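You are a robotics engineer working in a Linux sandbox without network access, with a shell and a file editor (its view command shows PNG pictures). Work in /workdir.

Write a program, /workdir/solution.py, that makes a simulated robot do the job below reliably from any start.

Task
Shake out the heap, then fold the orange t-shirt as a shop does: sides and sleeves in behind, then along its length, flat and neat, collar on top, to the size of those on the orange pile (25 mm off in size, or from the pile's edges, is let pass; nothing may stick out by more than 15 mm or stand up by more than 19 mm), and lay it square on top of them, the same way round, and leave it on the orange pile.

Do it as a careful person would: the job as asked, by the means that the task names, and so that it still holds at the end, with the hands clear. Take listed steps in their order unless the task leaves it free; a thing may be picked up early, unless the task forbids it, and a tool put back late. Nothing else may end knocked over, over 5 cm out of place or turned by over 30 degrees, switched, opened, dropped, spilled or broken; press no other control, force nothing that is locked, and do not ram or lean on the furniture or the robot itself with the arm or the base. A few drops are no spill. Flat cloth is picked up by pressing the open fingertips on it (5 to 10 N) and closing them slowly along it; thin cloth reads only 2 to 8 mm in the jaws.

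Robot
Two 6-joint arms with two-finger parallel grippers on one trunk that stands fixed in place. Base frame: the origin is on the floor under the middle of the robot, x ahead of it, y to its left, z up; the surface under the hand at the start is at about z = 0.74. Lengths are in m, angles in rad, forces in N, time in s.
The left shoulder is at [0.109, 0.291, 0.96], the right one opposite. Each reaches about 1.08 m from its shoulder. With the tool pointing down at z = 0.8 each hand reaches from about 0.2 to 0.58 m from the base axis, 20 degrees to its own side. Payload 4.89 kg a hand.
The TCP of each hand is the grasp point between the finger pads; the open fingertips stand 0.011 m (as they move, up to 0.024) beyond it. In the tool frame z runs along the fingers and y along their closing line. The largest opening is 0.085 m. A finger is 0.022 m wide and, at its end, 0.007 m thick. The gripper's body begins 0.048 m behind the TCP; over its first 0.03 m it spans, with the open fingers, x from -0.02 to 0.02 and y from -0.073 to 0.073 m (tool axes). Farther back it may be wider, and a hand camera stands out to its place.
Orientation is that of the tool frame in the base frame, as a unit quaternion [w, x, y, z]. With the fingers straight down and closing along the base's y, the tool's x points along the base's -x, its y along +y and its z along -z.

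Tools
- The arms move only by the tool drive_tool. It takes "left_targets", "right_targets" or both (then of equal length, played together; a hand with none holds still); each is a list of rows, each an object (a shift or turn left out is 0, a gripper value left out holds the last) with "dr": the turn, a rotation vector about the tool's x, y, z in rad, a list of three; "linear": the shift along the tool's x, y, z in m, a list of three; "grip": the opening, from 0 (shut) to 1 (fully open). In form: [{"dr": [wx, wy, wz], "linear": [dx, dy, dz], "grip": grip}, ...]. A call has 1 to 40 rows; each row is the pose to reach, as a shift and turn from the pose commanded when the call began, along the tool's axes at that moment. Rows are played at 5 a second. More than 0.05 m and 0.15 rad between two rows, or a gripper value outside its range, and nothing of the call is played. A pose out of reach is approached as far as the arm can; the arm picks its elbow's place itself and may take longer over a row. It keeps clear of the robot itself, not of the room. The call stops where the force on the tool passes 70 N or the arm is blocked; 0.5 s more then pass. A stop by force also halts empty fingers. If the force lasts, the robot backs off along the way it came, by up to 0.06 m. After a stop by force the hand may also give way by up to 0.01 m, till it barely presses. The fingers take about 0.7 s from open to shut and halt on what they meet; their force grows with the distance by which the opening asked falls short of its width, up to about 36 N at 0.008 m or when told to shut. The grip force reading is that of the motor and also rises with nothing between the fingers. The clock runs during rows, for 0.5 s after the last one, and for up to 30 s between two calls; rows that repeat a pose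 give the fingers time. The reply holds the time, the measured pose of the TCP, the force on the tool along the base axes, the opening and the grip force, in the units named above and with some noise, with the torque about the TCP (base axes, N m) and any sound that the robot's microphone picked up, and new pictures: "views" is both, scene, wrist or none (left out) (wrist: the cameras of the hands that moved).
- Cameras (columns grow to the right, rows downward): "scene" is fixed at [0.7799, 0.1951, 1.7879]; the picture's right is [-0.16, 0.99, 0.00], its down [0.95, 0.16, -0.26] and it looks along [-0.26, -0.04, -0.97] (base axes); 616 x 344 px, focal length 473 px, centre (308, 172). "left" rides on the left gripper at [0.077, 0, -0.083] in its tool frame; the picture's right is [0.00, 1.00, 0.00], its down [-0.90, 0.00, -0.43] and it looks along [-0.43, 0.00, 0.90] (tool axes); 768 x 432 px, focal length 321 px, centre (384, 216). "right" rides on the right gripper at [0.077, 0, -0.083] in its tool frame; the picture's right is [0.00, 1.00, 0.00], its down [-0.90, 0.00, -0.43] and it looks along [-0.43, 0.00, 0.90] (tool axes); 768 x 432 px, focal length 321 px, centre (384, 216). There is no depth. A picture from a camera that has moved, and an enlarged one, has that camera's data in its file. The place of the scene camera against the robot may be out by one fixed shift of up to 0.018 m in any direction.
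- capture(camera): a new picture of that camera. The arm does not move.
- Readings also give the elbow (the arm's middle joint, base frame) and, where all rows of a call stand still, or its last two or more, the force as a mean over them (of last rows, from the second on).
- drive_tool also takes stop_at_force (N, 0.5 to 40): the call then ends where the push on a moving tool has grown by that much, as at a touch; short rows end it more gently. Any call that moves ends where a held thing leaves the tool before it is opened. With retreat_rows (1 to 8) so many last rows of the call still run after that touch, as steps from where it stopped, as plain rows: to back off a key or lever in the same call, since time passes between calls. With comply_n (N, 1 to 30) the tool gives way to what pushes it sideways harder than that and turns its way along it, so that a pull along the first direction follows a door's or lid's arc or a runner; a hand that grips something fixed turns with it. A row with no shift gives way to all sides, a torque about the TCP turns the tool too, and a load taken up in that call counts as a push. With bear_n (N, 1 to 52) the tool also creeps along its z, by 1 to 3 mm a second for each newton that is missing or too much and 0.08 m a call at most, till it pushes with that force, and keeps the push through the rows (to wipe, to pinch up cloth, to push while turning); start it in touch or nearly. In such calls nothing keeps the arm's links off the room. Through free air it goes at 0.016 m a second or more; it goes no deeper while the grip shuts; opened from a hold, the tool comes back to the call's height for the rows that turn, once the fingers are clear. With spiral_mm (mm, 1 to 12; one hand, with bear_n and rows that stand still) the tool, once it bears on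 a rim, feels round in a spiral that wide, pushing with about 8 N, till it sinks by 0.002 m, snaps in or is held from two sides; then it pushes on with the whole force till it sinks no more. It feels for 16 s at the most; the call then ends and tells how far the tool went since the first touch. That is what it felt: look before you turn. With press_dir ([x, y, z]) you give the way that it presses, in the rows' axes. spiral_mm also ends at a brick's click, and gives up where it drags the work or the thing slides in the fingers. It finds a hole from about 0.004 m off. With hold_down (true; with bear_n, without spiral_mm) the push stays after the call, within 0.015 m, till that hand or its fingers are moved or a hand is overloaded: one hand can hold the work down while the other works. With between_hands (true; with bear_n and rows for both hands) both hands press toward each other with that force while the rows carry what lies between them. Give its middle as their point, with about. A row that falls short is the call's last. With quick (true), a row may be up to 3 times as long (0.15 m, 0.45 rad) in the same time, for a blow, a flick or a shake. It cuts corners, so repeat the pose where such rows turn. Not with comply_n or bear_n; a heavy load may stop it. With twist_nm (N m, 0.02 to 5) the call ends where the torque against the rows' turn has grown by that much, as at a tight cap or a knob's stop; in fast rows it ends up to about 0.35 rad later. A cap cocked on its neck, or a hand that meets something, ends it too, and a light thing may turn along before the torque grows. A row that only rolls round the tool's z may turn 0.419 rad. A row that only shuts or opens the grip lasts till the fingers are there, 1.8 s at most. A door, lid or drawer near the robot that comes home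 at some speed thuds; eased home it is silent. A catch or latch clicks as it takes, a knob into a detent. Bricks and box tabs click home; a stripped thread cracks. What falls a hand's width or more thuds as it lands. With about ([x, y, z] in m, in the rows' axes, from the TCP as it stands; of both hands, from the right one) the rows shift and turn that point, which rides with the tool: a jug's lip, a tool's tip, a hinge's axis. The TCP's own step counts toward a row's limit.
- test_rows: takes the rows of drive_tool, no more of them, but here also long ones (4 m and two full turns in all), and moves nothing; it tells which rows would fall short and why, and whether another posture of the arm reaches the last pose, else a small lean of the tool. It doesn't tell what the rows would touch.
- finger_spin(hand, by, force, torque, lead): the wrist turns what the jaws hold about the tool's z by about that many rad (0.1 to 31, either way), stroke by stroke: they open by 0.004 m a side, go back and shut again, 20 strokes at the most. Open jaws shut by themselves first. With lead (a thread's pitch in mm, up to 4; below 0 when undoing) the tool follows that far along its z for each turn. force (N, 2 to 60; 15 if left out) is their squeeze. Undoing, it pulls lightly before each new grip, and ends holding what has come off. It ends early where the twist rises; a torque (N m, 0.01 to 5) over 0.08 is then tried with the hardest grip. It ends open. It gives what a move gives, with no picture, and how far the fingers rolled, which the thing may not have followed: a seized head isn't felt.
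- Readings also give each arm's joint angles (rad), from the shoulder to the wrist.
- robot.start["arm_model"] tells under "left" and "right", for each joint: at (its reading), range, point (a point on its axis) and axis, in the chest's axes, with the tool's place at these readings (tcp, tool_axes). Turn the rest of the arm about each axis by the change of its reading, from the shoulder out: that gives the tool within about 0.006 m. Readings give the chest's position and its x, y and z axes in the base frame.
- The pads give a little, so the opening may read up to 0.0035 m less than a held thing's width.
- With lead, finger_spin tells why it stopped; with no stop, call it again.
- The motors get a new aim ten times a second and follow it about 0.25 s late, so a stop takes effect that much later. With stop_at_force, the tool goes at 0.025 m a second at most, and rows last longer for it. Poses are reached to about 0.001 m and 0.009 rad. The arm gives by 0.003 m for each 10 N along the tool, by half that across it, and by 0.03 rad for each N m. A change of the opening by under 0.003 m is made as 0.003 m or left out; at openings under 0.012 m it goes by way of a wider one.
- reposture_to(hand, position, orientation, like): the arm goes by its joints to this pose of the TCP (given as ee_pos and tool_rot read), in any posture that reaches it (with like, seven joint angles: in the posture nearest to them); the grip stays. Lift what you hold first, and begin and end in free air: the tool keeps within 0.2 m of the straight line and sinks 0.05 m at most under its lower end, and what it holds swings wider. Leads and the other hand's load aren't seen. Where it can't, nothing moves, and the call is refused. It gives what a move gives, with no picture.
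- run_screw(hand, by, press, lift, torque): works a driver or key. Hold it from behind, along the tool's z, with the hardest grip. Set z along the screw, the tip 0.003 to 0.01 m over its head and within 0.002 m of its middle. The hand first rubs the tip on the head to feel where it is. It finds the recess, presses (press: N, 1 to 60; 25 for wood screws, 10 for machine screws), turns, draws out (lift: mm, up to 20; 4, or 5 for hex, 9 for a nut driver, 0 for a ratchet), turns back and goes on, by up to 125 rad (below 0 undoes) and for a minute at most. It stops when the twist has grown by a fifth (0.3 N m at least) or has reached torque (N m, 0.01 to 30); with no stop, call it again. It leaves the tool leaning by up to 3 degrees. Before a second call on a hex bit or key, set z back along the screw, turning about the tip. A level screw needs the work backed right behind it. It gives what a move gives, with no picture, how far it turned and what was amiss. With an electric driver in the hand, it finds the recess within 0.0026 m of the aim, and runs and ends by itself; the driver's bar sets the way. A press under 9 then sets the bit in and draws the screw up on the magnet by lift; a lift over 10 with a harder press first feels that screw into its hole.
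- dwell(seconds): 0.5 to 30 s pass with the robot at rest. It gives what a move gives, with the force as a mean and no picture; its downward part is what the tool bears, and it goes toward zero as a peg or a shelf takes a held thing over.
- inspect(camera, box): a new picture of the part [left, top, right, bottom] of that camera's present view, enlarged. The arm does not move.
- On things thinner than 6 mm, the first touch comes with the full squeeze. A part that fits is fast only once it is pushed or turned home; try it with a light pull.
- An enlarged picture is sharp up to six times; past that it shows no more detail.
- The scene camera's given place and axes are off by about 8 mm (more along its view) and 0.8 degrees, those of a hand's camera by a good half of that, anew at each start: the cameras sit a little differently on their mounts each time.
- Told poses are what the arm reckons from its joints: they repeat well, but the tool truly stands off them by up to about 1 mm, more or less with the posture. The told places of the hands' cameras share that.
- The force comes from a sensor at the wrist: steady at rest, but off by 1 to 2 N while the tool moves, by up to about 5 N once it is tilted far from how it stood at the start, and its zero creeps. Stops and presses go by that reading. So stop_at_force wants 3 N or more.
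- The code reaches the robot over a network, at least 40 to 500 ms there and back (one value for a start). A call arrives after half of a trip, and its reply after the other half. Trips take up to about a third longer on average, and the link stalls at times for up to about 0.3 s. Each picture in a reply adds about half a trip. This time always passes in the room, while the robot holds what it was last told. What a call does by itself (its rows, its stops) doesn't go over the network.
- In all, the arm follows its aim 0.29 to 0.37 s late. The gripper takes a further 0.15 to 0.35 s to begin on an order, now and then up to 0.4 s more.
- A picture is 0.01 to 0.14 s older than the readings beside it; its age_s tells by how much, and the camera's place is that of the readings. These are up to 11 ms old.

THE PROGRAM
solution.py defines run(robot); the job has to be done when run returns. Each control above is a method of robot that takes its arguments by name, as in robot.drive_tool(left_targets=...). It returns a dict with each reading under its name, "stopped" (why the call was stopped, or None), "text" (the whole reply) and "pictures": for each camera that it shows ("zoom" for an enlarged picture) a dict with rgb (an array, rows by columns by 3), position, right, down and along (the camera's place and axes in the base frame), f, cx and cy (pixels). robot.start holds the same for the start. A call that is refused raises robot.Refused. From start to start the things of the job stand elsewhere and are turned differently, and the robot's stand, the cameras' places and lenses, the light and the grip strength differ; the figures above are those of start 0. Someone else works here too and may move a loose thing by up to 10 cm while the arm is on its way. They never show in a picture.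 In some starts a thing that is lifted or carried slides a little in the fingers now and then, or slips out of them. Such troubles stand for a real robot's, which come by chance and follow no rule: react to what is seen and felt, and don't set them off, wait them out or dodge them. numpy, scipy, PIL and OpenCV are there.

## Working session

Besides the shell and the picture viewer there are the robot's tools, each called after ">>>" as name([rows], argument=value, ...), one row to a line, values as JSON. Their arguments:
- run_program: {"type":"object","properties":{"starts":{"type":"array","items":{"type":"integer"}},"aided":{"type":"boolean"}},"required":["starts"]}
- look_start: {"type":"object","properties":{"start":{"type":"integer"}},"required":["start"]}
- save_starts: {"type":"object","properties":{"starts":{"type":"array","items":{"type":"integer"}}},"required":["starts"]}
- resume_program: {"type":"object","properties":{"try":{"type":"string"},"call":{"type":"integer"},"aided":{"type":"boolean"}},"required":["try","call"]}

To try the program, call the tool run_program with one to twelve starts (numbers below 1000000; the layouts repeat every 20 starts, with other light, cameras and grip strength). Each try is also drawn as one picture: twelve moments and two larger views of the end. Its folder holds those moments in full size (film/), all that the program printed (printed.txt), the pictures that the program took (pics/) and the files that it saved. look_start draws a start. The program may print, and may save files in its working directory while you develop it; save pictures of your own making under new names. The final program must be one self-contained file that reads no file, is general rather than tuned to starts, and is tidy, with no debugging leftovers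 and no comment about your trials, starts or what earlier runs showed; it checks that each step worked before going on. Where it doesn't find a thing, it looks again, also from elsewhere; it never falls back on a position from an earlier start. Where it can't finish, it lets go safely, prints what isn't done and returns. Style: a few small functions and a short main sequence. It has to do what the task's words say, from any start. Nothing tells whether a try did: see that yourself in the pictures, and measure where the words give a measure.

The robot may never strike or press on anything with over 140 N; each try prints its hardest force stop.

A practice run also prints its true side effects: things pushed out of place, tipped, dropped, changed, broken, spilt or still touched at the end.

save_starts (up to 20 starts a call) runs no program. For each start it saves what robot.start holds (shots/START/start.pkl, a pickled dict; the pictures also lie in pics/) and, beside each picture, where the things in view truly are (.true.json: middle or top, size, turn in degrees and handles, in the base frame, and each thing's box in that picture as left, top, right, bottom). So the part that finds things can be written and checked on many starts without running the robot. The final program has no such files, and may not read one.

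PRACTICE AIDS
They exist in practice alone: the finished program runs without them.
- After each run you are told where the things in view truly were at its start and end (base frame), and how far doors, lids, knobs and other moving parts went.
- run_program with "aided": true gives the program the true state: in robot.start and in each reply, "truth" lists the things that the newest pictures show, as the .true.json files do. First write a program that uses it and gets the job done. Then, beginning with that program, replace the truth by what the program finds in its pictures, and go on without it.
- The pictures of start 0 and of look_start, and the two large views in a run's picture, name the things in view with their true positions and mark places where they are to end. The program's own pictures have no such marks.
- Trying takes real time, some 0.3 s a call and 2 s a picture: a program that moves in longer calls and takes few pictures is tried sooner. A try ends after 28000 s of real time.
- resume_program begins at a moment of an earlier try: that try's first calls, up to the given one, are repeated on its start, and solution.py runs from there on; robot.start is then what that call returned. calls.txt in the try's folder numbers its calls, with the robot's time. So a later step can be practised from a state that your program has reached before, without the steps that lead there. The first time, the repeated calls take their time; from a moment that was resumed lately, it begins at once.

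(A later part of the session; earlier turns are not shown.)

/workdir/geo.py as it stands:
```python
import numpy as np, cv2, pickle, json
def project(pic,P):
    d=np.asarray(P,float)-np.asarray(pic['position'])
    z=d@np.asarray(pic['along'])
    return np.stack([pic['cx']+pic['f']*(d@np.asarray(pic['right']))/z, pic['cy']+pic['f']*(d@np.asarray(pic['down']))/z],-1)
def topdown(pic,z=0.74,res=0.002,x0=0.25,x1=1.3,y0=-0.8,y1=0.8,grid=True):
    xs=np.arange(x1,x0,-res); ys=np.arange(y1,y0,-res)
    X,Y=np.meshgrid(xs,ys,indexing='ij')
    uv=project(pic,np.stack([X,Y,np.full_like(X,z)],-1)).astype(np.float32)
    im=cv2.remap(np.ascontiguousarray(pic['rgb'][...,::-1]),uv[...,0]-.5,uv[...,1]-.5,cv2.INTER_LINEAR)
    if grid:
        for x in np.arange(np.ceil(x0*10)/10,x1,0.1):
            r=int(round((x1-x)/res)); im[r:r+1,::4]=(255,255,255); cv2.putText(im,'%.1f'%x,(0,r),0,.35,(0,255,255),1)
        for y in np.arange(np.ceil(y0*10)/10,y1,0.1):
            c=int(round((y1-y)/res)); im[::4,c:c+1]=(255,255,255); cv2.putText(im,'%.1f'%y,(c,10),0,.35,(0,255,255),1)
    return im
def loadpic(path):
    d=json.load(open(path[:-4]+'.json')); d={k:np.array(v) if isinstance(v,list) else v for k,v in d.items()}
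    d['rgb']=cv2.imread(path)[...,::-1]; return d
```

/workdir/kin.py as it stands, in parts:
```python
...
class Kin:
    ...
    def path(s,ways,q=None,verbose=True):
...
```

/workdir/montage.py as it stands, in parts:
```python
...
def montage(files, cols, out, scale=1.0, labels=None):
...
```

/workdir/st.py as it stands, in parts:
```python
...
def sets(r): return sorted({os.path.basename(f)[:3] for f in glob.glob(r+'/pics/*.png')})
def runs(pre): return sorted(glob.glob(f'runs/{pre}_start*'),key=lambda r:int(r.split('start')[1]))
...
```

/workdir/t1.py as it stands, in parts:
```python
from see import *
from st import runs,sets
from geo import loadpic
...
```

```bash
cd /workdir; for s in 20 21 22 23 24 27 31 33 35 36 37 39; do echo "=== $s"; grep '^#' runs/008_start$s/log.txt | grep -v -E '^# (chart|looked|pinched|grabbed|hanging|laid|page|packet|over pile)' | cut -c1-210 | head -40; done
```

```text
=== 20
# variant 0.55100.796 {'style': 0, 'span': 0.13, 'peel': 1}
# pile [0.604 0.325] -96.335 0.639
# bench 0.346 -0.53 {'left': array([0.177, 0.312, 5.   ], dtype=float32), 'right': array([0.166, 0.308, 5.117], dtype=float32)}
# heap [ 0.586 -0.116] [ 0.589 -0.146]
# hang right length 0.634
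# tip [ 0.568 -0.167] [ 0.571 -0.189]
# hang left length 0.745
# tip [ 0.693 -0.103] [ 0.683 -0.081]
# diag 0.893 59.302 1 False [ 0.749 -0.029]
# hang right length 0.745
# tip [ 0.631 -0.067] [ 0.626 -0.091]
# diag 0.889 132.506 1 False [0.398 0.223]
# hang right length 0.73
# tip [ 0.527 -0.161] [ 0.525 -0.183]
# diag 0.815 130.957 1 False [0.444 0.284]
# TROUBLE Trouble('dev time limit')
=== 21
# variant 0.48720.730 {'style': 1, 'span': 0.17, 'peel': 1}
# pile [0.593 0.341] -87.043 0.667
# bench 0.362 -0.532 {'left': array([0.171, 0.349, 4.965], dtype=float32), 'right': array([0.16 , 0.36 , 4.867], dtype=float32)}
# heap [ 0.632 -0.103] [ 0.632 -0.135]
# hang right length 0.508
# tip [ 0.597 -0.167] [ 0.597 -0.19 ]
# hang left length 0.742
# tip [ 0.598 -0.123] [ 0.606 -0.101]
# diag 0.963 222.783 -1 False [ 0.367 -0.596]
# hang right length 0.745
# tip [ 0.581 -0.098] [ 0.575 -0.121]
# diag 0.833 46.204 -1 False [0.914 0.26 ]
# hang right length 0.736
# tip [ 0.553 -0.157] [ 0.56 -0.18]
# diag 0.944 50.218 -1 False [0.869 0.227]
# TROUBLE Trouble('dev time limit')
=== 22
# variant 0.53080.876 {'style': 2, 'span': 0.21, 'peel': 1}
# pile [0.592 0.291] -81.625 0.453
# Traceback (most recent call last):
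=== 23
# variant 0.64290.260 {'style': 0, 'span': 0.17, 'peel': 0}
# pile [0.582 0.224] -81.833 0.693
# bench 0.346 -0.526 {'left': array([0.194, 0.388, 5.076], dtype=float32), 'right': array([0.197, 0.371, 5.086], dtype=float32)}
# heap [ 0.586 -0.111] [ 0.588 -0.142]
# hang right length 0.652
# tip [ 0.631 -0.163] [ 0.625 -0.184]
# hang left length 0.643
# tip [ 0.648 -0.139] [ 0.644 -0.116]
# TROUBLE Trouble('stopped in row 11 (right hand): the held thing left the tool; the commanded pose is now the measured one')
# heap [ 0.511 -0.098] [ 0.518 -0.129]
# hang right length 0.39
# tip [ 0.67  -0.153] [ 0.674 -0.176]
# hang right length 0.745
# tip [ 0.583 -0.096] [ 0.59  -0.118]
# diag 0.944 223.41 -1 False [ 0.361 -0.681]
# hang right length 0.745
# tip [ 0.527 -0.136] [ 0.532 -0.159]
# diag 0.882 45.327 -1 False [0.924 0.138]
# TROUBLE Trouble('dev time limit')
=== 24
# variant 0.49080.880 {'style': 1, 'span': 0.21, 'peel': 0}
# pile [0.584 0.298] -79.27 0.688
# bench 0.356 -0.526 {'left': array([0.222, 0.417, 4.934], dtype=float32), 'right': array([0.246, 0.45 , 5.106], dtype=float32)}
# heap [ 0.602 -0.091] [ 0.603 -0.123]
# hang right length 0.402
# tip [ 0.608 -0.111] [ 0.606 -0.131]
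# hang right length 0.739
# tip [ 0.528 -0.199] [ 0.525 -0.224]
# diag 0.722 112.502 1 False [0.482 0.23 ]
# hang right length 0.745
# tip [ 0.512 -0.104] [ 0.512 -0.123]
# diag 0.868 130.983 1 True [0.452 0.248]
# front [ 0.73  -0.536] 86.745
# fold line -0.142 -0.136 [-0.142  0.068] [-0.136  0.625] {'right': array([ 0.592, -0.46 ]), 'left': array([0.629, 0.096])}
# front [ 0.596 -0.521] 80.394
# near edge -0.162 -0.135
# fold line 0.107 0.144 [0.107 0.068] [0.144 0.625] {'right': array([ 0.713, -0.472]), 'left': array([0.842, 0.071])}
# pile [0.584 0.298] -79.405 0.57
# front [ 0.583 -0.524] 78.419
# strip [[-0.16000000000000006, 0.12100000000000002], [-0.17550000000000007, 0.12000000000000002], [-0.137, 0.12500000000000003]]
# final (array([ 0.029, -0.026]), np.float64(-351.98224664235283))
=== 27
# variant 0.59560.561 {'style': 2, 'span': 0.13, 'peel': 0}
# pile [0.586 0.345] -83.293 0.667
# bench 0.348 -0.534 {'left': array([0.228, 0.389, 5.2  ], dtype=float32), 'right': array([0.073, 0.301, 5.16 ], dtype=float32)}
# heap [ 0.628 -0.133] [ 0.628 -0.162]
# hang right length 0.439
# tip [ 0.535 -0.166] [ 0.54  -0.188]
# hang right length 0.745
# tip [ 0.567 -0.125] [ 0.571 -0.146]
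# diag 1.0 134.975 1 True [0.366 0.236]
# front [ 0.748 -0.512] 91.827
# fold line -0.142 -0.096 [-0.142  0.068] [-0.096  0.625] {'right': array([ 0.604, -0.448]), 'left': array([0.632, 0.11 ])}
# front [ 0.59  -0.519] 82.993
# near edge -0.132 -0.135
# fold line 0.15 0.132 [0.15  0.068] [0.132 0.625] {'right': array([ 0.747, -0.469]), 'left': array([0.797, 0.086])}
# pile [0.586 0.341] -83.542 0.693
# front [ 0.59  -0.517] 83.729
# strip [[-0.12800000000000003, 0.13550000000000004], [-0.13450000000000004, 0.12900000000000003], [-0.16500000000000006, 0.13300000000000003]]
# final (array([-0.01 , -0.019]), np.float64(-362.87774280685136))
=== 31
# variant 0.47090.855 {'style': 0, 'span': 0.21, 'peel': 1}
# pile [0.568 0.334] -88.095 0.517
# bench 0.354 -0.528 {'left': array([0.147, 0.253, 5.222], dtype=float32), 'right': array([0.148, 0.27 , 5.233], dtype=float32)}
# heap [ 0.634 -0.131] [ 0.633 -0.161]
# hang right length 0.448
# tip [ 0.539 -0.151] [ 0.544 -0.174]
# hang right length 0.745
# tip [ 0.538 -0.078] [ 0.549 -0.099]
# diag 1.0 133.519 1 True [0.383 0.232]
# front [ 0.741 -0.514] 90.21
# fold line -0.142 -0.103 [-0.142  0.068] [-0.102  0.625] {'right': array([ 0.598, -0.447]), 'left': array([0.636, 0.111])}
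# front [ 0.615 -0.502] 90.899
# near edge -0.118 -0.113
# fold line 0.16 0.158 [0.16  0.068] [0.158 0.625] {'right': array([ 0.774, -0.431]), 'left': array([0.763, 0.125])}
# pile [0.568 0.33 ] -88.356 0.625
# front [ 0.6   -0.512] 90.617
# strip [[-0.10790909090909093, 0.15700000000000006], [-0.137, 0.13600000000000004], [-0.0985, 0.15100000000000005]]
# TROUBLE Trouble('the cloth could not be pinched up')
=== 33
# variant 0.65430.774 {'style': 1, 'span': 0.13, 'peel': 1}
# pile [0.598 0.294] -97.207 0.683
# bench 0.35 -0.532 {'left': array([0.179, 0.296, 4.995], dtype=float32), 'right': array([0.19 , 0.294, 5.205], dtype=float32)}
# heap [ 0.598 -0.09 ] [ 0.599 -0.123]
# hang right length 0.397
# tip [ 0.562 -0.116] [ 0.562 -0.134]
# hang right length 0.745
# tip [ 0.544 -0.159] [ 0.541 -0.183]
# diag 0.907 131.347 1 False [0.414 0.191]
# hang right length 0.745
# tip [ 0.554 -0.139] [ 0.551 -0.163]
# diag 0.926 133.249 1 True [0.41  0.185]
# front [ 0.75  -0.567] 94.469
# fold line -0.142 -0.091 [-0.142  0.068] [-0.09   0.625] {'right': array([ 0.603, -0.511]), 'left': array([0.611, 0.049])}
# front [ 0.594 -0.565] 85.63
# near edge -0.132 -0.152
# fold line 0.156 0.109 [0.156 0.068] [0.109 0.625] {'right': array([ 0.755, -0.51 ]), 'left': array([0.75 , 0.049])}
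# pile [0.597 0.295] -97.582 0.58
# front [ 0.57  -0.555] 79.962
# strip [[-0.12450000000000003, 0.13250000000000003], [-0.15050000000000005, 0.10800000000000003], [-0.17500000000000007, 0.097]]
# final (array([ 0.001, -0.019]), np.float64(-5.169777519634946))
=== 35
# variant 0.61430.406 {'style': 2, 'span': 0.17, 'peel': 1}
# pile [0.578 0.214] -95.142 0.693
# bench 0.356 -0.534 {'left': array([0.158, 0.374, 4.944], dtype=float32), 'right': array([0.191, 0.382, 5.012], dtype=float32)}
# heap [ 0.628 -0.135] [ 0.627 -0.165]
# hang right length 0.43
# tip [ 0.543 -0.155] [ 0.548 -0.178]
# hang right length 0.745
# tip [ 0.569 -0.067] [ 0.572 -0.091]
# diag 0.9 133.525 1 True [0.394 0.127]
# front [ 0.754 -0.574] 93.182
# fold line -0.142 -0.092 [-0.142  0.068] [-0.092  0.595] {'right': array([ 0.609, -0.514]), 'left': array([0.629, 0.015])}
# front [ 0.595 -0.585] 84.599
# near edge -0.132 -0.174
# fold line 0.165 0.077 [0.165 0.088] [0.077 0.605] {'right': array([ 0.767, -0.513]), 'left': array([0.729, 0.01 ])}
# pile [0.576 0.206] -95.765 0.489
# TROUBLE Trouble('the orange pile is not seen')
=== 36
# variant 0.52890.580 {'style': 0, 'span': 0.17, 'peel': 1}
# pile [0.585 0.362] -93.85 0.649
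# bench 0.35 -0.532 {'left': array([0.174, 0.355, 4.919], dtype=float32), 'right': array([0.18 , 0.324, 5.18 ], dtype=float32)}
# heap [ 0.629 -0.128] [ 0.628 -0.158]
# hang right length 0.445
# tip [ 0.525 -0.151] [ 0.529 -0.172]
# hang right length 0.745
# tip [ 0.532 -0.053] [ 0.543 -0.075]
# diag 0.889 134.103 1 True [0.404 0.229]
# front [ 0.744 -0.514] 93.246
# fold line -0.142 -0.095 [-0.142  0.068] [-0.095  0.625] {'right': array([ 0.599, -0.454]), 'left': array([0.615, 0.105])}
# TROUBLE Trouble('the shirt does not lie face up with its collar to the right')
=== 37
# variant 0.59340.458 {'style': 1, 'span': 0.17, 'peel': 0}
# pile [0.565 0.268] -90.003 0.682
# bench 0.348 -0.528 {'left': array([0.186, 0.355, 5.214], dtype=float32), 'right': array([0.151, 0.327, 5.117], dtype=float32)}
# heap [ 0.627 -0.127] [ 0.627 -0.157]
# hang right length 0.439
# tip [ 0.524 -0.153] [ 0.527 -0.175]
# hang right length 0.745
# tip [ 0.562 -0.069] [ 0.563 -0.095]
# diag 0.906 131.782 1 True [0.422 0.186]
# front [ 0.736 -0.568] 91.239
# fold line -0.142 -0.103 [-0.142  0.068] [-0.103  0.625] {'right': array([ 0.592, -0.503]), 'left': array([0.619, 0.055])}
# front [ 0.586 -0.581] 84.329
# near edge -0.137 -0.172
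# fold line 0.158 0.082 [0.158 0.088] [0.082 0.625] {'right': array([ 0.752, -0.509]), 'left': array([0.729, 0.033])}
# pile [0.565 0.268] -89.999 0.511
# front [ 0.564 -0.564] 78.433
# strip [[-0.14000000000000004, 0.13320000000000004], [-0.16850000000000007, 0.1], [-0.137, 0.137]]
# final (array([ 0.033, -0.019]), np.float64(-351.67369848006405))
=== 39
# variant 0.60520.845 {'style': 2, 'span': 0.17, 'peel': 0}
# pile [0.594 0.209] -71.722 0.67
# bench 0.344 -0.524 {'left': array([0.175, 0.313, 5.194], dtype=float32), 'right': array([0.171, 0.297, 5.265], dtype=float32)}
# heap [ 0.623 -0.102] [ 0.623 -0.134]
# hang right length 0.508
# tip [ 0.615 -0.167] [ 0.609 -0.191]
# hang left length 0.667
# tip [ 0.549 -0.153] [ 0.553 -0.127]
# hang right length 0.733
# tip [ 0.631 -0.138] [ 0.626 -0.161]
# diag 0.596 104.96 1 False [0.455 0.24 ]
# hang right length 0.745
# tip [ 0.56  -0.077] [ 0.56  -0.102]
# diag 0.962 229.641 -1 False [ 0.406 -0.714]
# TROUBLE Trouble('stopped in row 8 (right hand): the held thing left the tool; the commanded pose is now the measured one')
```

View /workdir/runs/008_start27/film.png

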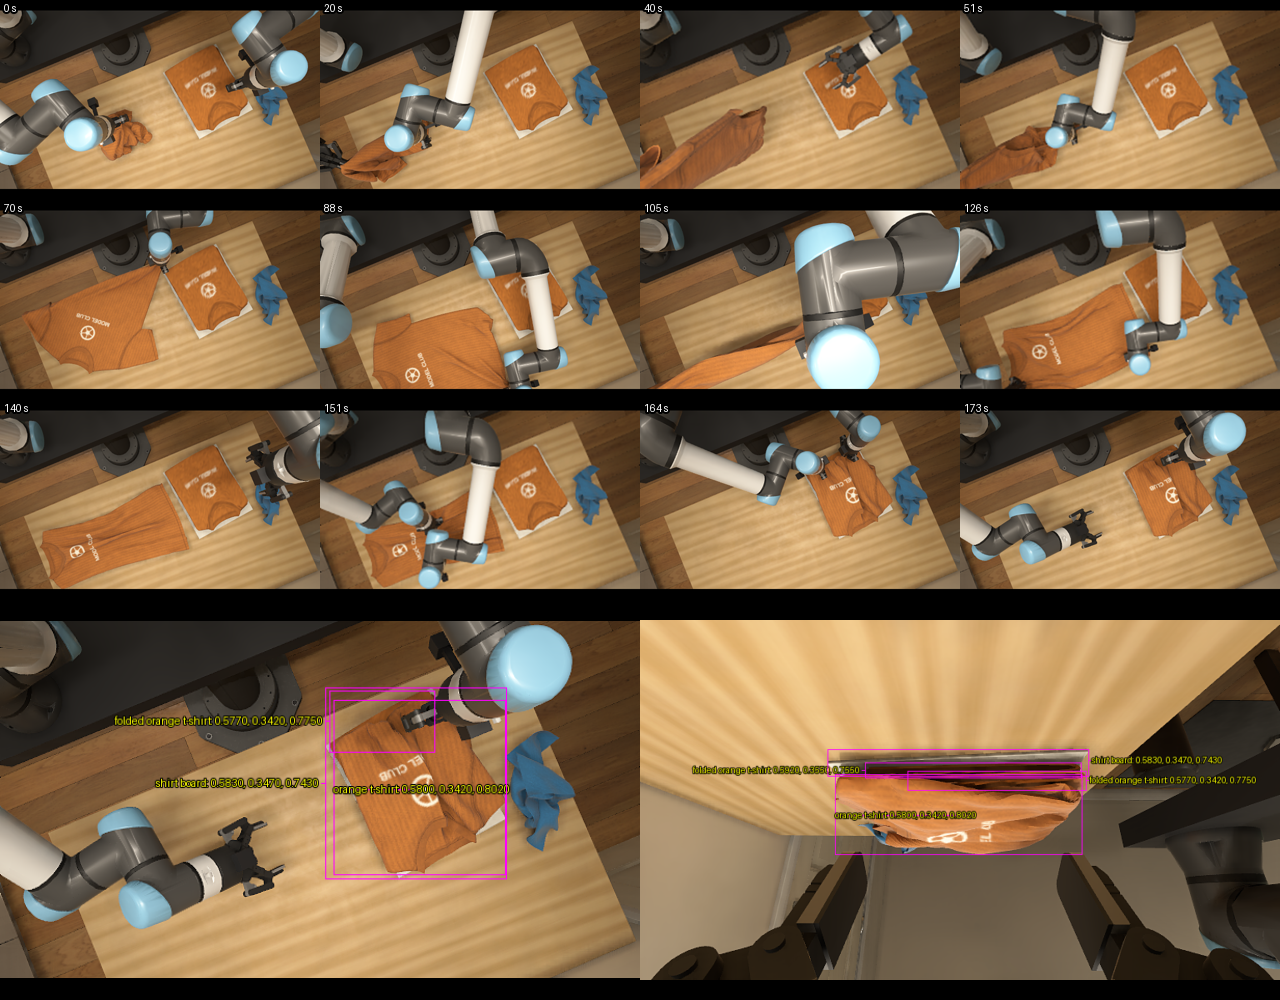

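```bash
cd /workdir; cat st.py montage.py; ls runs/008_start27/ runs/008_start27/pics | head -100 | tr '\n' ' '; grep -v '^      own' runs/008_start27/log.txt | cut -c1-200 | tail -75
```

```text
import sys,glob,os
from geo import *; from montage import *
def sets(r): return sorted({os.path.basename(f)[:3] for f in glob.glob(r+'/pics/*.png')})
def runs(pre): return sorted(glob.glob(f'runs/{pre}_start*'),key=lambda r:int(r.split('start')[1]))
if __name__=='__main__':
    pre,k=sys.argv[1],int(sys.argv[2]); cams=sys.argv[3].split(','); out=sys.argv[4] if len(sys.argv)>4 else 'v/a.png'
    raw=len(sys.argv)>5
    ims=[];lab=[]
    for r in runs(pre):
        S=sets(r)
        if k>=len(S): continue
        num=S[k]; im=None
        for c in cams:
            f=f'{r}/pics/{num}_{c}.png'
            if not os.path.exists(f): continue
            if raw: im=cv2.resize(cv2.imread(f),(460,260),interpolation=cv2.INTER_AREA); break
            p=loadpic(f); t=topdown(p,x0=.3,x1=1.1,y0=-.62,y1=.3,res=.002,grid=False)
            if im is None: im=t
            else:
                bad=im.max(2)<30; im[bad]=t[bad]
        if im is None: continue
        if not raw:
            for x in np.arange(.4,1.1,.1): im[int((1.1-x)/.002),::6]=255
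            for y in np.arange(-.6,.3,.1): im[::6,int((.3-y)/.002)]=255
        ims.append(im); lab.append(r.split('start')[1]+' '+num)
    montage(ims,4,out,labels=lab)
import sys, cv2, numpy as np
def montage(files, cols, out, scale=1.0, labels=None):
    ims=[]
    for i,f in enumerate(files):
        im=cv2.imread(f) if isinstance(f,str) else f.copy()
        if scale!=1: im=cv2.resize(im,None,fx=scale,fy=scale,interpolation=cv2.INTER_AREA if scale<1 else cv2.INTER_CUBIC)
        cv2.putText(im,str(labels[i] if labels else i),(4,16),0,0.5,(0,255,255),1)
        ims.append(im)
    h=max(i.shape[0] for i in ims); w=max(i.shape[1] for i in ims)
    rows=(len(ims)+cols-1)//cols
    M=np.zeros((rows*h,cols*w,3),np.uint8)
    for k,im in enumerate(ims):
        M[k//cols*h:k//cols*h+im.shape[0],k%cols*w:k%cols*w+im.shape[1]]=im
    cv2.imwrite(out,M)
runs/008_start27/: calls.txt chart01.png chart02.png chart03.png chart04.png chart05.png chart06.png chart07.png film film.png log.txt pics printed.txt solution.py  runs/008_start27/pics: 000_left.json 000_left.png 000_right.json 000_right.png 000_scene.json 000_scene.png 001_left.json 001_left.png 001_right.json 001_right.png 001_scene.json 001_scene.png 007_left.json 007_left.png 008_left.json 008_left.png 008_right.json 008_right.png 008_scene.json 008_scene.png 016_right.json 016_right.png 019_left.json 019_left.png 020_left.json 020_left.png 020_right.json 020_right.png 020_scene.json 020_scene.png 025_left.json 025_left.png 026_left.json 026_left.png 026_right.json 026_right.png 026_scene.json 026_scene.png 029_left.json 029_left.png 029_right.json 029_right.png 029_scene.json 029_scene.png 031_right.json 031_right.png 031_scene.json 031_scene.png 036_right.json 036_right.png 037_left.json 037_left.png 037_right.json 037_right.png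 037_scene.json 037_scene.png 039_left.json 039_left.png 039_right.json 039_right.png 039_scene.json 039_scene.png 041_left.json 041_left.png 041_right.json 041_right.png 041_scene.json 041_scene.png 046_left.json 046_left.png 046_right.json 046_right.png 047_left.json 047_left.png 047_right.json 047_right.png 047_scene.json 047_scene.png 049_left.json 049_left.png 049_right.json 049_right.png 049_scene.json [977 t=67.8] l [0.381, 0.181, 0.839] F[1.0, 0.0, -1.2] g6.5/7 r [0.379, -0.52, 0.94] F[0.1, 0.4, -0.3] g29.2/0   
[1004 t=69.8] l [0.381, 0.181, 0.839] F[0.2, -0.6, -0.6] g6.5/7 r [0.66, -0.38, 1.25] F[-0.4, 0.1, -0.7] g85.3/0  PIC 
# looked
# chart 4
# diag 1.0 134.975 1 True [0.366 0.236]
[1030 t=72.0] l [0.381, 0.181, 0.839] F[-0.4, -0.7, -0.9] g6.5/7 r [0.74, -0.224, 0.845] F[-0.4, -0.4, 0.0] g42.5/0   
[1044 t=73.2] l [0.381, 0.181, 0.839] F[-0.1, -0.7, -1.1] g6.5/8 r [0.739, -0.225, 0.774] F[-0.2, 0.6, 0.3] g42.5/0   
[1089 t=76.4] l [0.381, 0.181, 0.839] F[0.0, -0.4, -1.1] g6.5/7 r [0.736, -0.23, 0.766] F[1.3, 1.6, 6.3] g5.0/7   
[1115 t=78.2] l [0.381, 0.181, 0.839] F[0.2, -0.4, -1.1] g6.5/7 r [0.735, -0.23, 0.778] F[-0.8, 1.3, -0.3] g4.7/4  PIC 
# pinched
[1177 t=81.4] l [0.592, 0.102, 1.34] F[-0.6, -1.1, -1.4] g6.5/7 r [0.528, -0.441, 1.34] F[0.1, 0.7, -1.3] g4.7/5  PIC 
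# hanging
[1208 t=83.3] l [0.433, 0.1, 1.31] F[0.1, -1.3, -1.1] g6.5/8 r [0.367, -0.443, 1.311] F[-0.2, 0.8, -0.7] g4.7/4   
[1292 t=87.9] l [0.959, 0.101, 0.792] F[0.3, -0.6, -0.5] g6.5/8 r [0.894, -0.441, 0.792] F[-0.4, 0.4, 0.2] g4.7/4  PIC 
# laid
[1326 t=91.1] l [0.959, 0.101, 0.892] F[1.3, 0.2, -0.7] g29.5/0 r [0.895, -0.441, 0.892] F[-0.6, 0.4, -0.7] g29.5/0   
[1330 t=93.3] l [0.619, 0.091, 1.25] F[0.0, -0.5, -1.4] g85.3/0 r [0.62, -0.462, 1.25] F[0.3, 0.9, -0.5] g85.3/0  PIC 
# looked
# chart 5
# front [ 0.748 -0.512] 91.827
# fold line -0.142 -0.096 [-0.142  0.068] [-0.096  0.625] {'right': array([ 0.604, -0.448]), 'left': array([0.632, 0.11 ])}
[1332 t=95.4] l [0.632, 0.11, 0.844] F[-0.2, 0.1, 0.4] g42.5/0 r [0.603, -0.449, 0.845] F[0.3, 1.3, 0.6] g42.5/0   
[1339 t=96.5] l [0.632, 0.11, 0.774] F[-0.2, -0.3, -0.4] g42.5/0 r [0.604, -0.449, 0.773] F[-0.3, 0.4, 0.2] g42.5/0   
[1407 t=100.5] l [0.653, 0.108, 0.768] F[-0.9, -0.2, 8.2] g4.7/8 r [0.624, -0.45, 0.767] F[-2.5, 1.5, 7.8] g4.3/4   
[1436 t=102.3] l [0.652, 0.109, 0.779] F[-0.1, -0.1, -1.0] g4.3/7 r [0.624, -0.449, 0.778] F[-0.5, 1.2, 0.6] g4.0/4  PIC 
# pinched
[1478 t=104.9] l [0.637, 0.118, 1.305] F[-0.5, -0.2, -1.7] g4.0/6 r [0.64, -0.444, 1.305] F[-0.1, 1.1, -0.3] g4.0/4  PIC 
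# hanging
[1506 t=107.2] l [0.968, 0.118, 1.274] F[2.5, 0.7, -0.5] g4.0/6 r [0.968, -0.444, 1.274] F[-3.8, 3.1, -3.4] g4.0/3   
[1571 t=112.0] l [0.467, 0.117, 0.774] F[0.9, 0.3, 2.3] g3.6/5 r [0.468, -0.444, 0.772] F[0.7, 0.3, 2.0] g4.3/4  PIC 
# laid
[1618 t=115.2] l [0.449, 0.117, 0.771] F[0.8, -0.8, -1.0] g38.9/0 r [0.45, -0.443, 0.768] F[0.7, 0.0, 1.3] g38.9/0   
[1628 t=116.5] l [0.449, 0.117, 0.871] F[0.3, -0.7, -0.5] g38.9/0 r [0.45, -0.443, 0.867] F[0.2, 1.3, -0.4] g38.5/0   
[1632 t=118.5] l [0.621, 0.09, 1.249] F[-0.4, -0.3, -1.0] g85.3/0 r [0.621, -0.46, 1.25] F[0.0, 0.8, 0.0] g85.3/0  PIC 
# looked
# chart 6
# front [ 0.59  -0.519] 82.993
# near edge -0.132 -0.135
# fold line 0.15 0.132 [0.15  0.068] [0.132 0.625] {'right': array([ 0.747, -0.469]), 'left': array([0.797, 0.086])}
[1634 t=120.5] l [0.797, 0.086, 0.846] F[-0.6, 0.2, -1.0] g42.1/0 r [0.746, -0.471, 0.844] F[-0.5, 0.4, 0.1] g42.8/0   
[1638 t=121.7] l [0.796, 0.086, 0.774] F[0.1, 0.3, -0.1] g42.1/0 r [0.747, -0.469, 0.774] F[-0.1, 0.3, 0.6] g42.8/0   
[1682 t=125.6] l [0.778, 0.088, 0.767] F[2.2, 0.4, 6.0] g4.0/28 r [0.727, -0.467, 0.766] F[0.0, 1.7, 7.6] g6.1/5   
[1707 t=127.4] l [0.777, 0.088, 0.778] F[-0.6, -1.0, -1.1] g4.0/28 r [0.726, -0.467, 0.777] F[-0.5, 1.1, -0.5] g5.0/3  PIC 
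# pinched
[1754 t=131.2] l [0.58, 0.113, 1.006] F[0.6, -0.7, -1.0] g4.0/28 r [0.528, -0.443, 1.005] F[0.1, 1.1, -0.3] g3.6/28  PIC 
# page up
[1790 t=133.7] l [0.78, 0.086, 0.772] F[-1.0, -0.3, 0.4] g4.0/28 r [0.728, -0.468, 0.771] F[-1.1, 0.3, 2.0] g3.6/28  PIC 
# page down
[1825 t=136.9] l [0.798, 0.083, 0.769] F[-0.9, 0.5, -0.3] g38.5/0 r [0.747, -0.47, 0.769] F[-0.7, 0.4, -0.5] g38.5/0   
[1834 t=138.3] l [0.798, 0.084, 0.869] F[0.4, 0.1, -0.3] g38.5/0 r [0.747, -0.47, 0.869] F[-0.2, 0.1, -0.9] g38.5/0   
[1838 t=140.4] l [0.587, 0.367, 1.249] F[0.3, -0.8, -0.4] g85.3/0 r [0.621, -0.462, 1.251] F[0.2, 1.1, -1.2] g85.3/0  PIC 
# looked
# pile [0.586 0.341] -83.542 0.693
[1841 t=142.5] l [0.621, 0.09, 1.251] F[-0.6, 0.1, 0.2] g85.3/0 r [0.62, -0.46, 1.249] F[-0.5, -0.1, 0.3] g85.3/0  PIC 
# looked
# chart 7
# front [ 0.59  -0.517] 83.729
# strip [[-0.12800000000000003, 0.13550000000000004], [-0.13450000000000004, 0.12900000000000003], [-0.16500000000000006, 0.13300000000000003]]
[1843 t=144.9] l [0.695, -0.146, 0.845] F[-0.4, -0.4, -1.0] g42.5/0 r [0.562, -0.14, 0.844] F[-0.5, 0.6, -0.5] g42.5/0   
[1848 t=146.1] l [0.694, -0.145, 0.774] F[-0.5, -0.2, 0.6] g42.5/0 r [0.564, -0.141, 0.774] F[-0.5, 1.6, 0.6] g42.5/0   
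[1896 t=149.2] l [0.693, -0.152, 0.769] F[-0.5, 1.0, 6.2] g7.6/5 r [0.566, -0.135, 0.769] F[-1.9, 0.0, 6.2] g4.3/28   
[1926 t=151.0] l [0.693, -0.152, 0.78] F[-0.6, -0.3, -0.4] g3.6/28 r [0.566, -0.135, 0.78] F[-0.7, 1.4, -0.8] g4.3/28  PIC 
# pinched
[1993 t=154.2] l [0.696, -0.144, 1.197] F[0.2, -0.3, -0.8] g3.6/27 r [0.564, -0.14, 1.197] F[-1.3, 1.8, -1.9] g4.3/28  PIC 
# packet hangs
[2150 t=159.4] l [0.777, 0.429, 1.196] F[-0.1, -0.1, -0.9] g3.6/27 r [0.791, 0.3, 1.198] F[-2.5, 1.9, -8.9] g4.0/28  PIC 
# over pile
[2300 t=163.6] l [0.416, 0.386, 0.822] F[1.0, -0.6, -0.1] g3.6/27 r [0.431, 0.257, 0.823] F[3.1, 0.9, 2.3] g4.0/28  PIC 
# packet laid
[2375 t=166.8] l [0.398, 0.384, 0.819] F[-0.3, -1.0, -0.3] g38.5/0 r [0.412, 0.257, 0.816] F[1.1, 0.6, 0.3] g38.9/0   
[2387 t=168.1] l [0.398, 0.384, 0.919] F[0.4, -0.1, -0.2] g38.2/0 r [0.412, 0.256, 0.915] F[0.6, 0.2, -2.0] g38.5/0   
[2391 t=170.5] l [0.586, 0.362, 1.249] F[-0.6, -0.5, -0.7] g85.3/0 r [0.623, -0.298, 1.251] F[-0.4, 1.2, 0.3] g85.0/0  PIC 
# looked
# final (array([-0.01 , -0.019]), np.float64(-362.87774280685136))
[2395 t=172.9] l [0.486, 0.343, 1.12] F[0.1, -1.3, 0.0] g85.3/0 r [0.587, -0.019, 0.93] F[0.4, 0.1, -5.7] g85.0/0  PIC 
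```

```bash
cd /workdir; cat geo.py | head -40; cat > tags.py <<'E'
import sys,glob,os,re,json
from geo import *; from montage import *
from st import runs
def tags(r):
    """note name -> list of call numbers (last call with pictures before the note)"""
    n=0; last=0; T={}; own={}
    for l in open(r+'/log.txt'):
        if l.startswith('['):
            n+=1
            if 'PIC' in l: last=n
        elif l.startswith('# hang ') or l.startswith('# captured'):
            n+=1; last=n; T.setdefault('hang',[]).append(n)
        elif l.startswith('#'):
            k=' '.join(re.match(r'#\s*([A-Za-z ]*)',l).group(1).split())
            T.setdefault(k,[]).append(last)
        elif l.startswith('      own'): own[n]=l.strip()
    return T,own
def top(r,n,cams=('left','right'),x0=.3,x1=1.1,y0=-.62,y1=.3,res=.002,z=.745,grid=True):
    im=None
    for c in cams:
        f=f'{r}/pics/{n:03d}_{c}.png'
        if not os.path.exists(f): continue
        p=loadpic(f); t=topdown(p,x0=x0,x1=x1,y0=y0,y1=y1,res=res,grid=False,z=z)
        Y=y1-res*np.arange(t.shape[1]); d=np.abs(Y-p['position'][1])[None,:]+9*(t.max(2)<1)
        if im is None: im,best=t,d
        else: k=d<best; im[k]=t[k]; best=np.minimum(d,best)
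    if im is not None and grid:
        for x in np.arange(np.ceil(x0*10+.01)/10,x1,.1): im[int((x1-x)/res),::6]=255
        for y in np.arange(np.ceil(y0*10+.01)/10,y1,.1): im[::6,int((y1-y)/res)]=255
    return im
def raw(r,n,c,s=.5):
    f=f'{r}/pics/{n:03d}_{c}.png'
    if not os.path.exists(f): return None
    im=cv2.imread(f); return cv2.resize(im,(int(768*s),int(432*s)),interpolation=cv2.INTER_AREA)
if __name__=='__main__':
    # python tags.py RUN starts|all cols  tag:index:cam[:scale] ...   (cam 'top' for top-down)
    pre,which,cols=sys.argv[1],sys.argv[2],int(sys.argv[3]); ims=[];lab=[]
    for r in runs(pre):
        s=r.split('start')[1]
        if which!='all' and s not in which.split(','): continue
        T,_=tags(r)
        for spec in sys.argv[4:]:
            t,i,c,*sc=spec.split(':'); t=t.replace('_',' ')
            L=T.get(t,[]); idx=range(len(L)) if i=='*' else [int(i)]
            for j in idx:
                if j>=len(L) or j<-len(L): continue
                im=top(r,L[j],res=float(sc[0]) if sc else .002) if c=='top' else raw(r,L[j],c,float(sc[0]) if sc else .5)
                if im is not None: ims.append(im); lab.append(f'{s} {t} {L[j]}')
    montage(ims,cols,'v/a.png',labels=lab)
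E
python tags.py 008 27,31,35,37 3 'front:*:top'
```

```text
import numpy as np, cv2, pickle, json
def project(pic,P):
    d=np.asarray(P,float)-np.asarray(pic['position'])
    z=d@np.asarray(pic['along'])
    return np.stack([pic['cx']+pic['f']*(d@np.asarray(pic['right']))/z, pic['cy']+pic['f']*(d@np.asarray(pic['down']))/z],-1)
def topdown(pic,z=0.74,res=0.002,x0=0.25,x1=1.3,y0=-0.8,y1=0.8,grid=True):
    xs=np.arange(x1,x0,-res); ys=np.arange(y1,y0,-res)
    X,Y=np.meshgrid(xs,ys,indexing='ij')
    uv=project(pic,np.stack([X,Y,np.full_like(X,z)],-1)).astype(np.float32)
    im=cv2.remap(np.ascontiguousarray(pic['rgb'][...,::-1]),uv[...,0]-.5,uv[...,1]-.5,cv2.INTER_LINEAR)
    if grid:
        for x in np.arange(np.ceil(x0*10)/10,x1,0.1):
            r=int(round((x1-x)/res)); im[r:r+1,::4]=(255,255,255); cv2.putText(im,'%.1f'%x,(0,r),0,.35,(0,255,255),1)
        for y in np.arange(np.ceil(y0*10)/10,y1,0.1):
            c=int(round((y1-y)/res)); im[::4,c:c+1]=(255,255,255); cv2.putText(im,'%.1f'%y,(c,10),0,.35,(0,255,255),1)
    return im
def loadpic(path):
    d=json.load(open(path[:-4]+'.json')); d={k:np.array(v) if isinstance(v,list) else v for k,v in d.items()}
    d['rgb']=cv2.imread(path)[...,::-1]; return dTraceback (most recent call last):
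  File "/workdir/tags.py", line 49, in <module>
    montage(ims,cols,'v/a.png',labels=lab)
    ~~~~~~~^^^^^^^^^^^^^^^^^^^^^^^^^^^^^^^
  File "/workdir/montage.py", line 9, in montage
    h=max(i.shape[0] for i in ims); w=max(i.shape[1] for i in ims)
ValueError: max() iterable argument is empty
```

View /workdir/v/a.png

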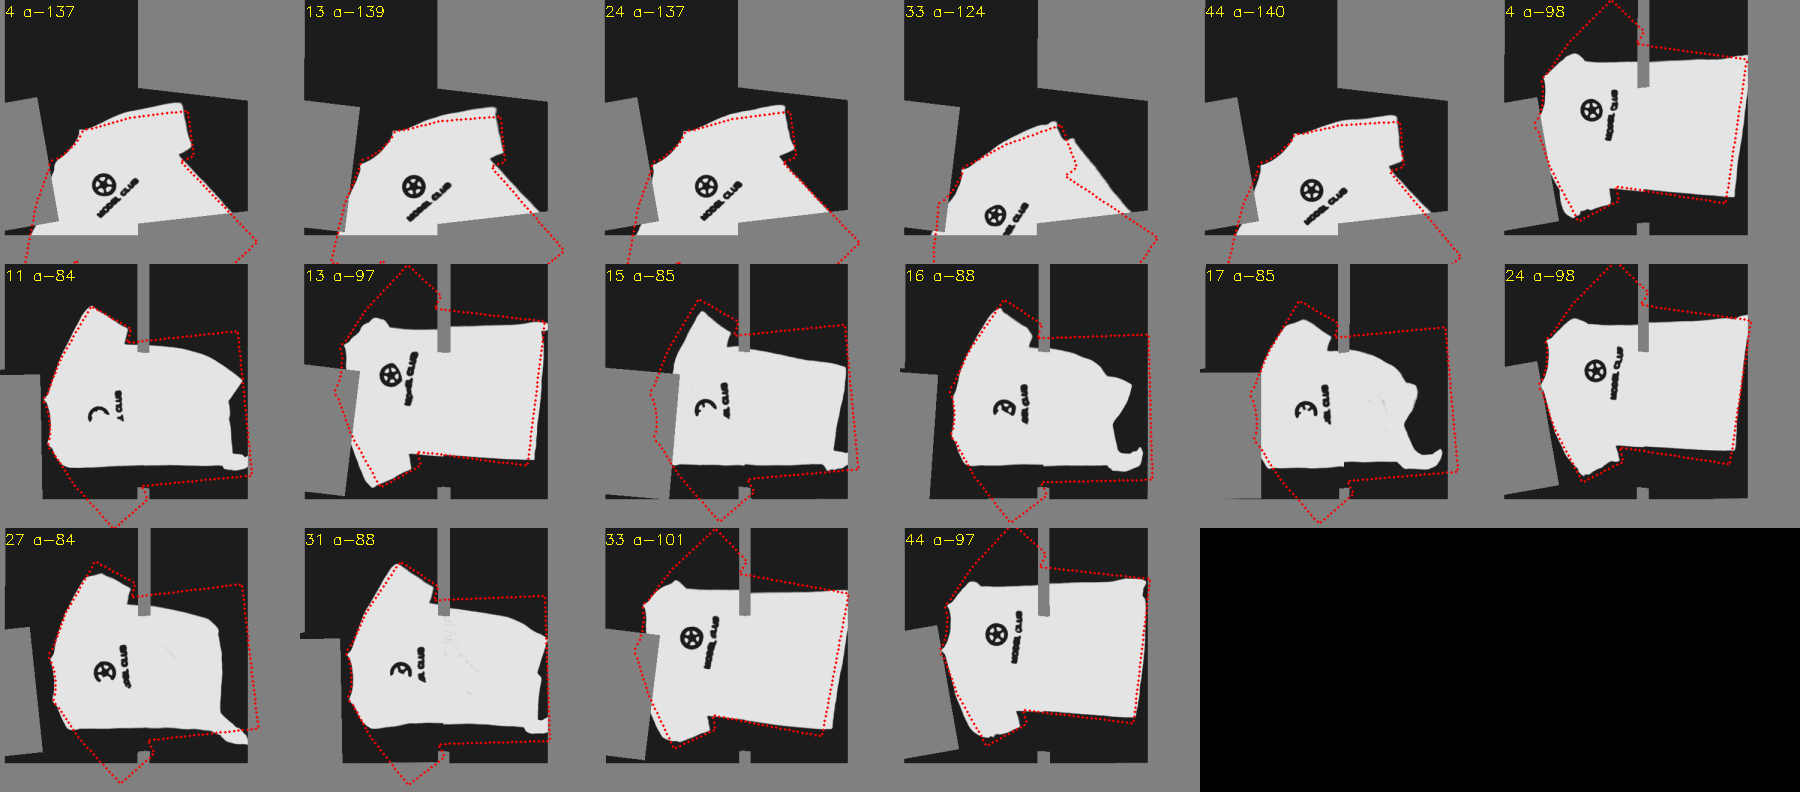

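```bash
cd /workdir; head -12 runs/008_start27/calls.txt | cut -c1-160; ls runs/008_start27/pics/*.png | xargs -n1 basename | tr '\n' ' '; python -c "
from tags import *
print(tags('runs/008_start27')[0])"
```

```text
1 2.1 s drive_tool
2 4.1 s drive_tool
3 5.7 s drive_tool
4 12.8 s drive_tool
5 16.2 s drive_tool
6 16.3 s capture
7 20.4 s drive_tool
8 22.8 s drive_tool
9 25.7 s drive_tool
10 28.2 s drive_tool
11 29.4 s drive_tool
12 32.6 s drive_tool
000_left.png 000_right.png 000_scene.png 001_left.png 001_right.png 001_scene.png 007_left.png 008_left.png 008_right.png 008_scene.png 016_right.png 019_left.png 020_left.png 020_right.png 020_scene.png 025_left.png 026_left.png 026_right.png 026_scene.png 029_left.png 029_right.png 029_scene.png 031_right.png 031_scene.png 036_right.png 037_left.png 037_right.png 037_scene.png 039_left.png 039_right.png 039_scene.png 041_left.png 041_right.png 041_scene.png 046_left.png 046_right.png 047_left.png 047_right.png 047_scene.png 049_left.png 049_right.png 049_scene.png 052_left.png 052_right.png 052_scene.png 057_left.png 057_right.png 058_left.png 058_right.png 058_scene.png 059_left.png 059_right.png 059_scene.png 062_left.png 062_right.png 062_scene.png 063_left.png 063_right.png 063_scene.png 067_left.png 067_right.png 069_left.png 069_right.png 069_scene.png 070_left.png 070_right.png 070_scene.png 071_left.png 071_right.png 071_scene.png 074_left.png 074_right.png 074_scene.png 075_left.png 075_right.png 075_scene.png {'variant': [0], 'looked': [1, 26, 35, 45, 54, 55, 65], 'pile': [1, 54], 'chart': [1, 7, 16, 26, 35, 45, 55], 'bench': [1], 'heap': [1], 'grabbed': [1], 'hang': [6, 15], 'tip': [7, 16], 'pinched': [13, 20, 30, 39, 49, 59], 'hanging': [21, 31, 40], 'laid': [24, 33, 42], 'diag': [26], 'front': [35, 45, 55], 'fold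 line': [35, 45], 'near edge': [45], 'page up': [50], 'page down': [51], 'strip': [55], 'packet hangs': [60], 'over pile': [61], 'packet laid': [62], 'final': [65]}
```

```bash
cd /workdir; python - <<'E'
s=open('tags.py').read()
s=s.replace("from st import runs","from st import runs,sets")
s=s.replace("n=0; last=0; T={}; own={}","n=0; last=0; T={}; own={}; S=[int(x) for x in sets(r)]+[999]*9")
s=s.replace("""            n+=1
            if 'PIC' in l: last=n""","""            if 'PIC' in l: n+=1; last=S[n]""")
s=s.replace("n+=1; last=n; T.setdefault('hang',[]).append(n)","n+=1; last=S[n]; T.setdefault('hang',[]).append(last)")
s=s.replace("own[n]=l.strip()","own[last]=l.strip()")
open('tags.py','w').write(s)
E
python -c "
from tags import *
print(tags('runs/008_start27')[0])"; python tags.py 008 27,31,35,37 3 'front:*:top'
```

```text
{'variant': [0], 'looked': [1, 31, 41, 52, 62, 63, 74], 'pile': [1, 62], 'chart': [1, 8, 20, 31, 41, 52, 63], 'bench': [1], 'heap': [1], 'grabbed': [1], 'hang': [7, 19], 'tip': [8, 20], 'pinched': [16, 25, 36, 46, 57, 67], 'hanging': [26, 37, 47], 'laid': [29, 39, 49], 'diag': [31], 'front': [41, 52, 63], 'fold line': [41, 52], 'near edge': [52], 'page up': [58], 'page down': [59], 'strip': [63], 'packet hangs': [69], 'over pile': [70], 'packet laid': [71], 'final': [74]}
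```

View /workdir/v/a.png

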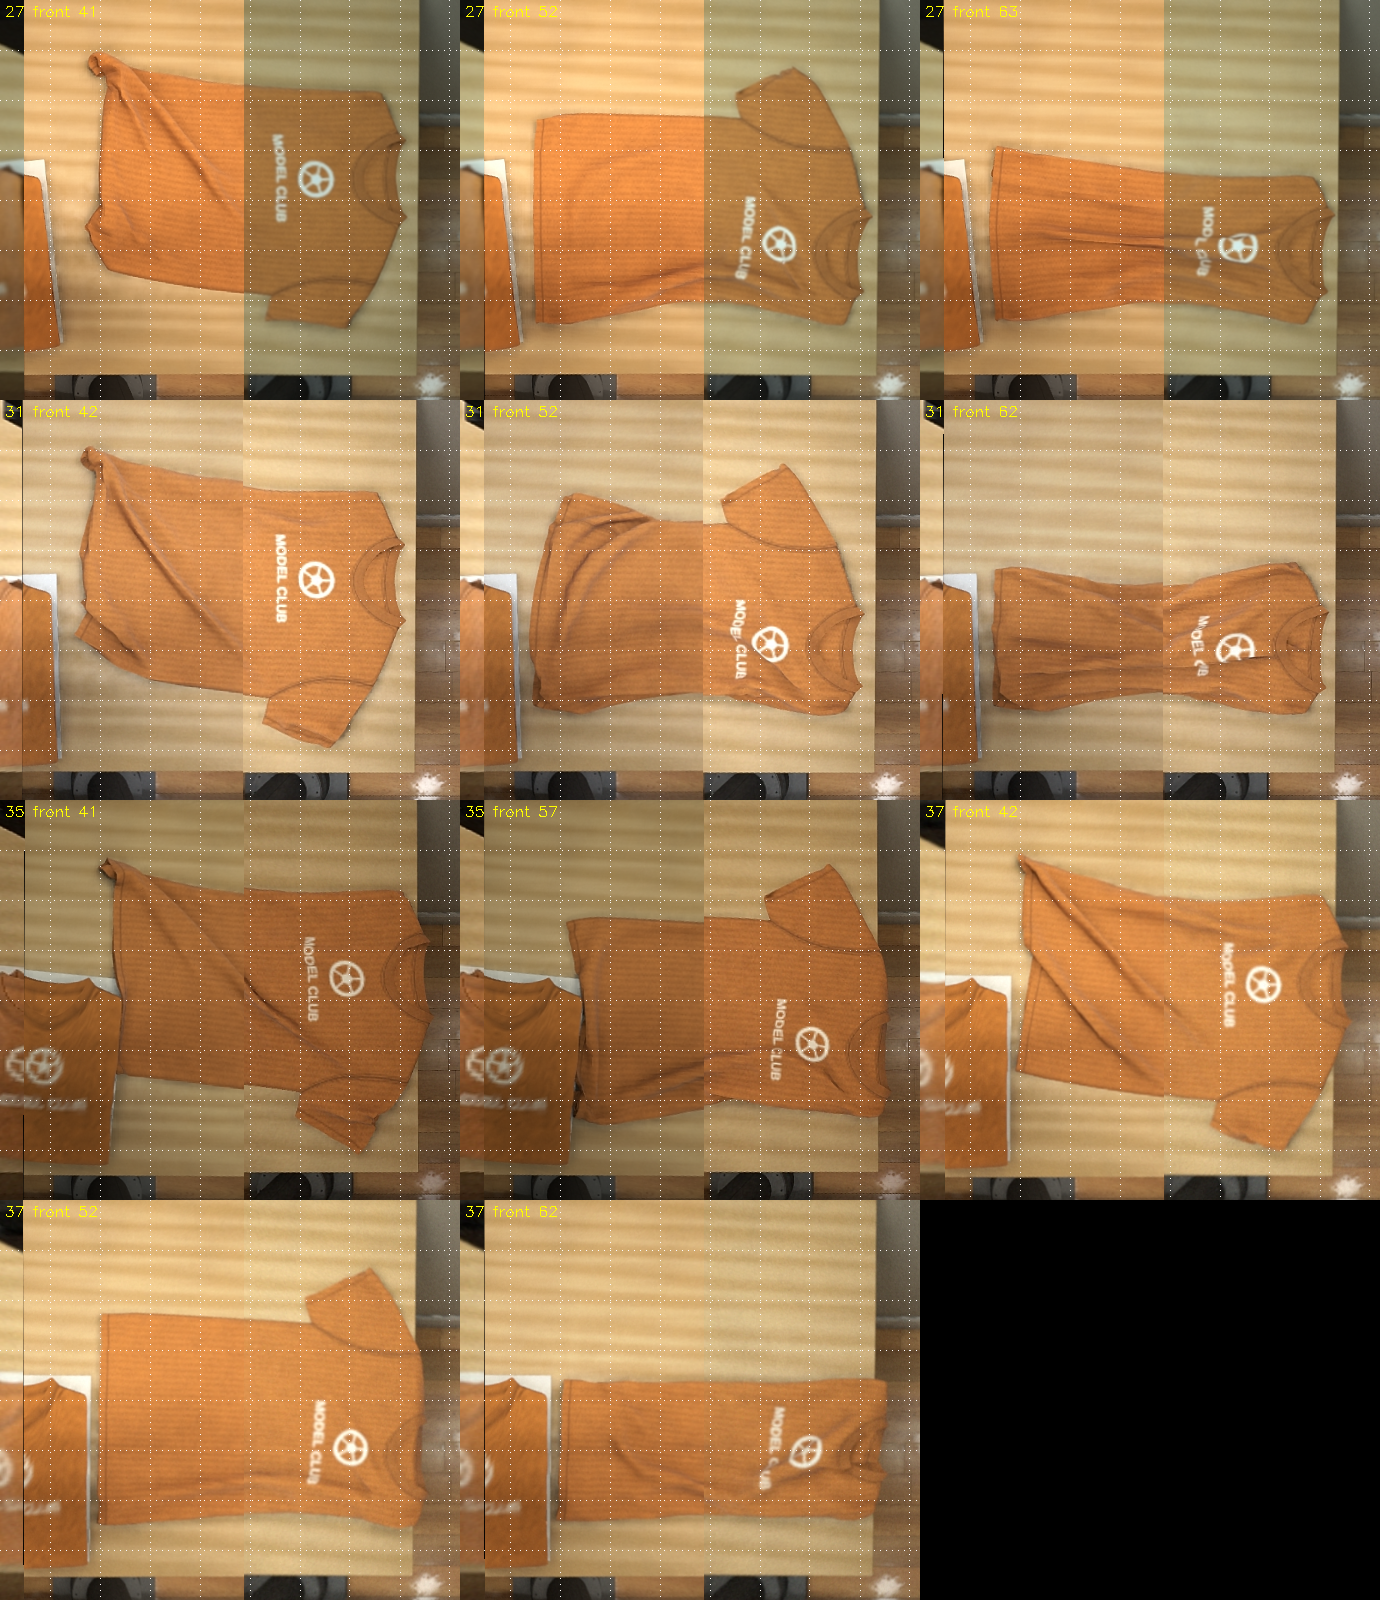

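```bash
cd /workdir; python tags.py 008 24,27,33,37 4 packet_hangs:0:left over_pile:0:scene packet_laid:0:scene final:0:left ; python - <<'E'
from tags import *
for r in runs('008'):
    T,own=tags(r)
    if 'front' not in T: continue
    print(r[-2:], [ (k,[own.get(n,'').split('top')[-1].split()[0] if n in own else None for n in T[k]]) for k in ('front','final') if k in T])
    if 'final' in T: print('    ',own[T['final'][0]].split('corners')[-1])
E
```

```text
24 [('front', ['0.779', '0.776', '0.77']), ('final', ['0.823'])]
      [[0.403, 0.402, 0.805], [0.462, 0.088, 0.745], [0.752, 0.145, 0.749], [0.676, 0.536, 0.751]]
27 [('front', ['0.777', '0.777', '0.776']), ('final', ['0.834'])]
      [[0.42, 0.438, 0.798], [0.429, 0.191, 0.804], [0.751, 0.194, 0.78], [0.707, 0.506, 0.799]]
31 [('front', ['0.773', '0.78', '0.78'])]
33 [('front', ['0.775', '0.772', '0.781']), ('final', ['0.832'])]
      [[0.405, 0.203, 0.804], [0.73, 0.121, 0.8], [0.773, 0.415, 0.78], [0.44, 0.445, 0.804]]
35 [('front', ['0.772', '0.776'])]
36 [('front', ['0.776'])]
37 [('front', ['0.772', '0.77', '0.781']), ('final', ['0.828'])]
      [[0.395, 0.401, 0.802], [0.389, 0.138, 0.797], [0.719, 0.107, 0.782], [0.717, 0.442, 0.761]]
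```

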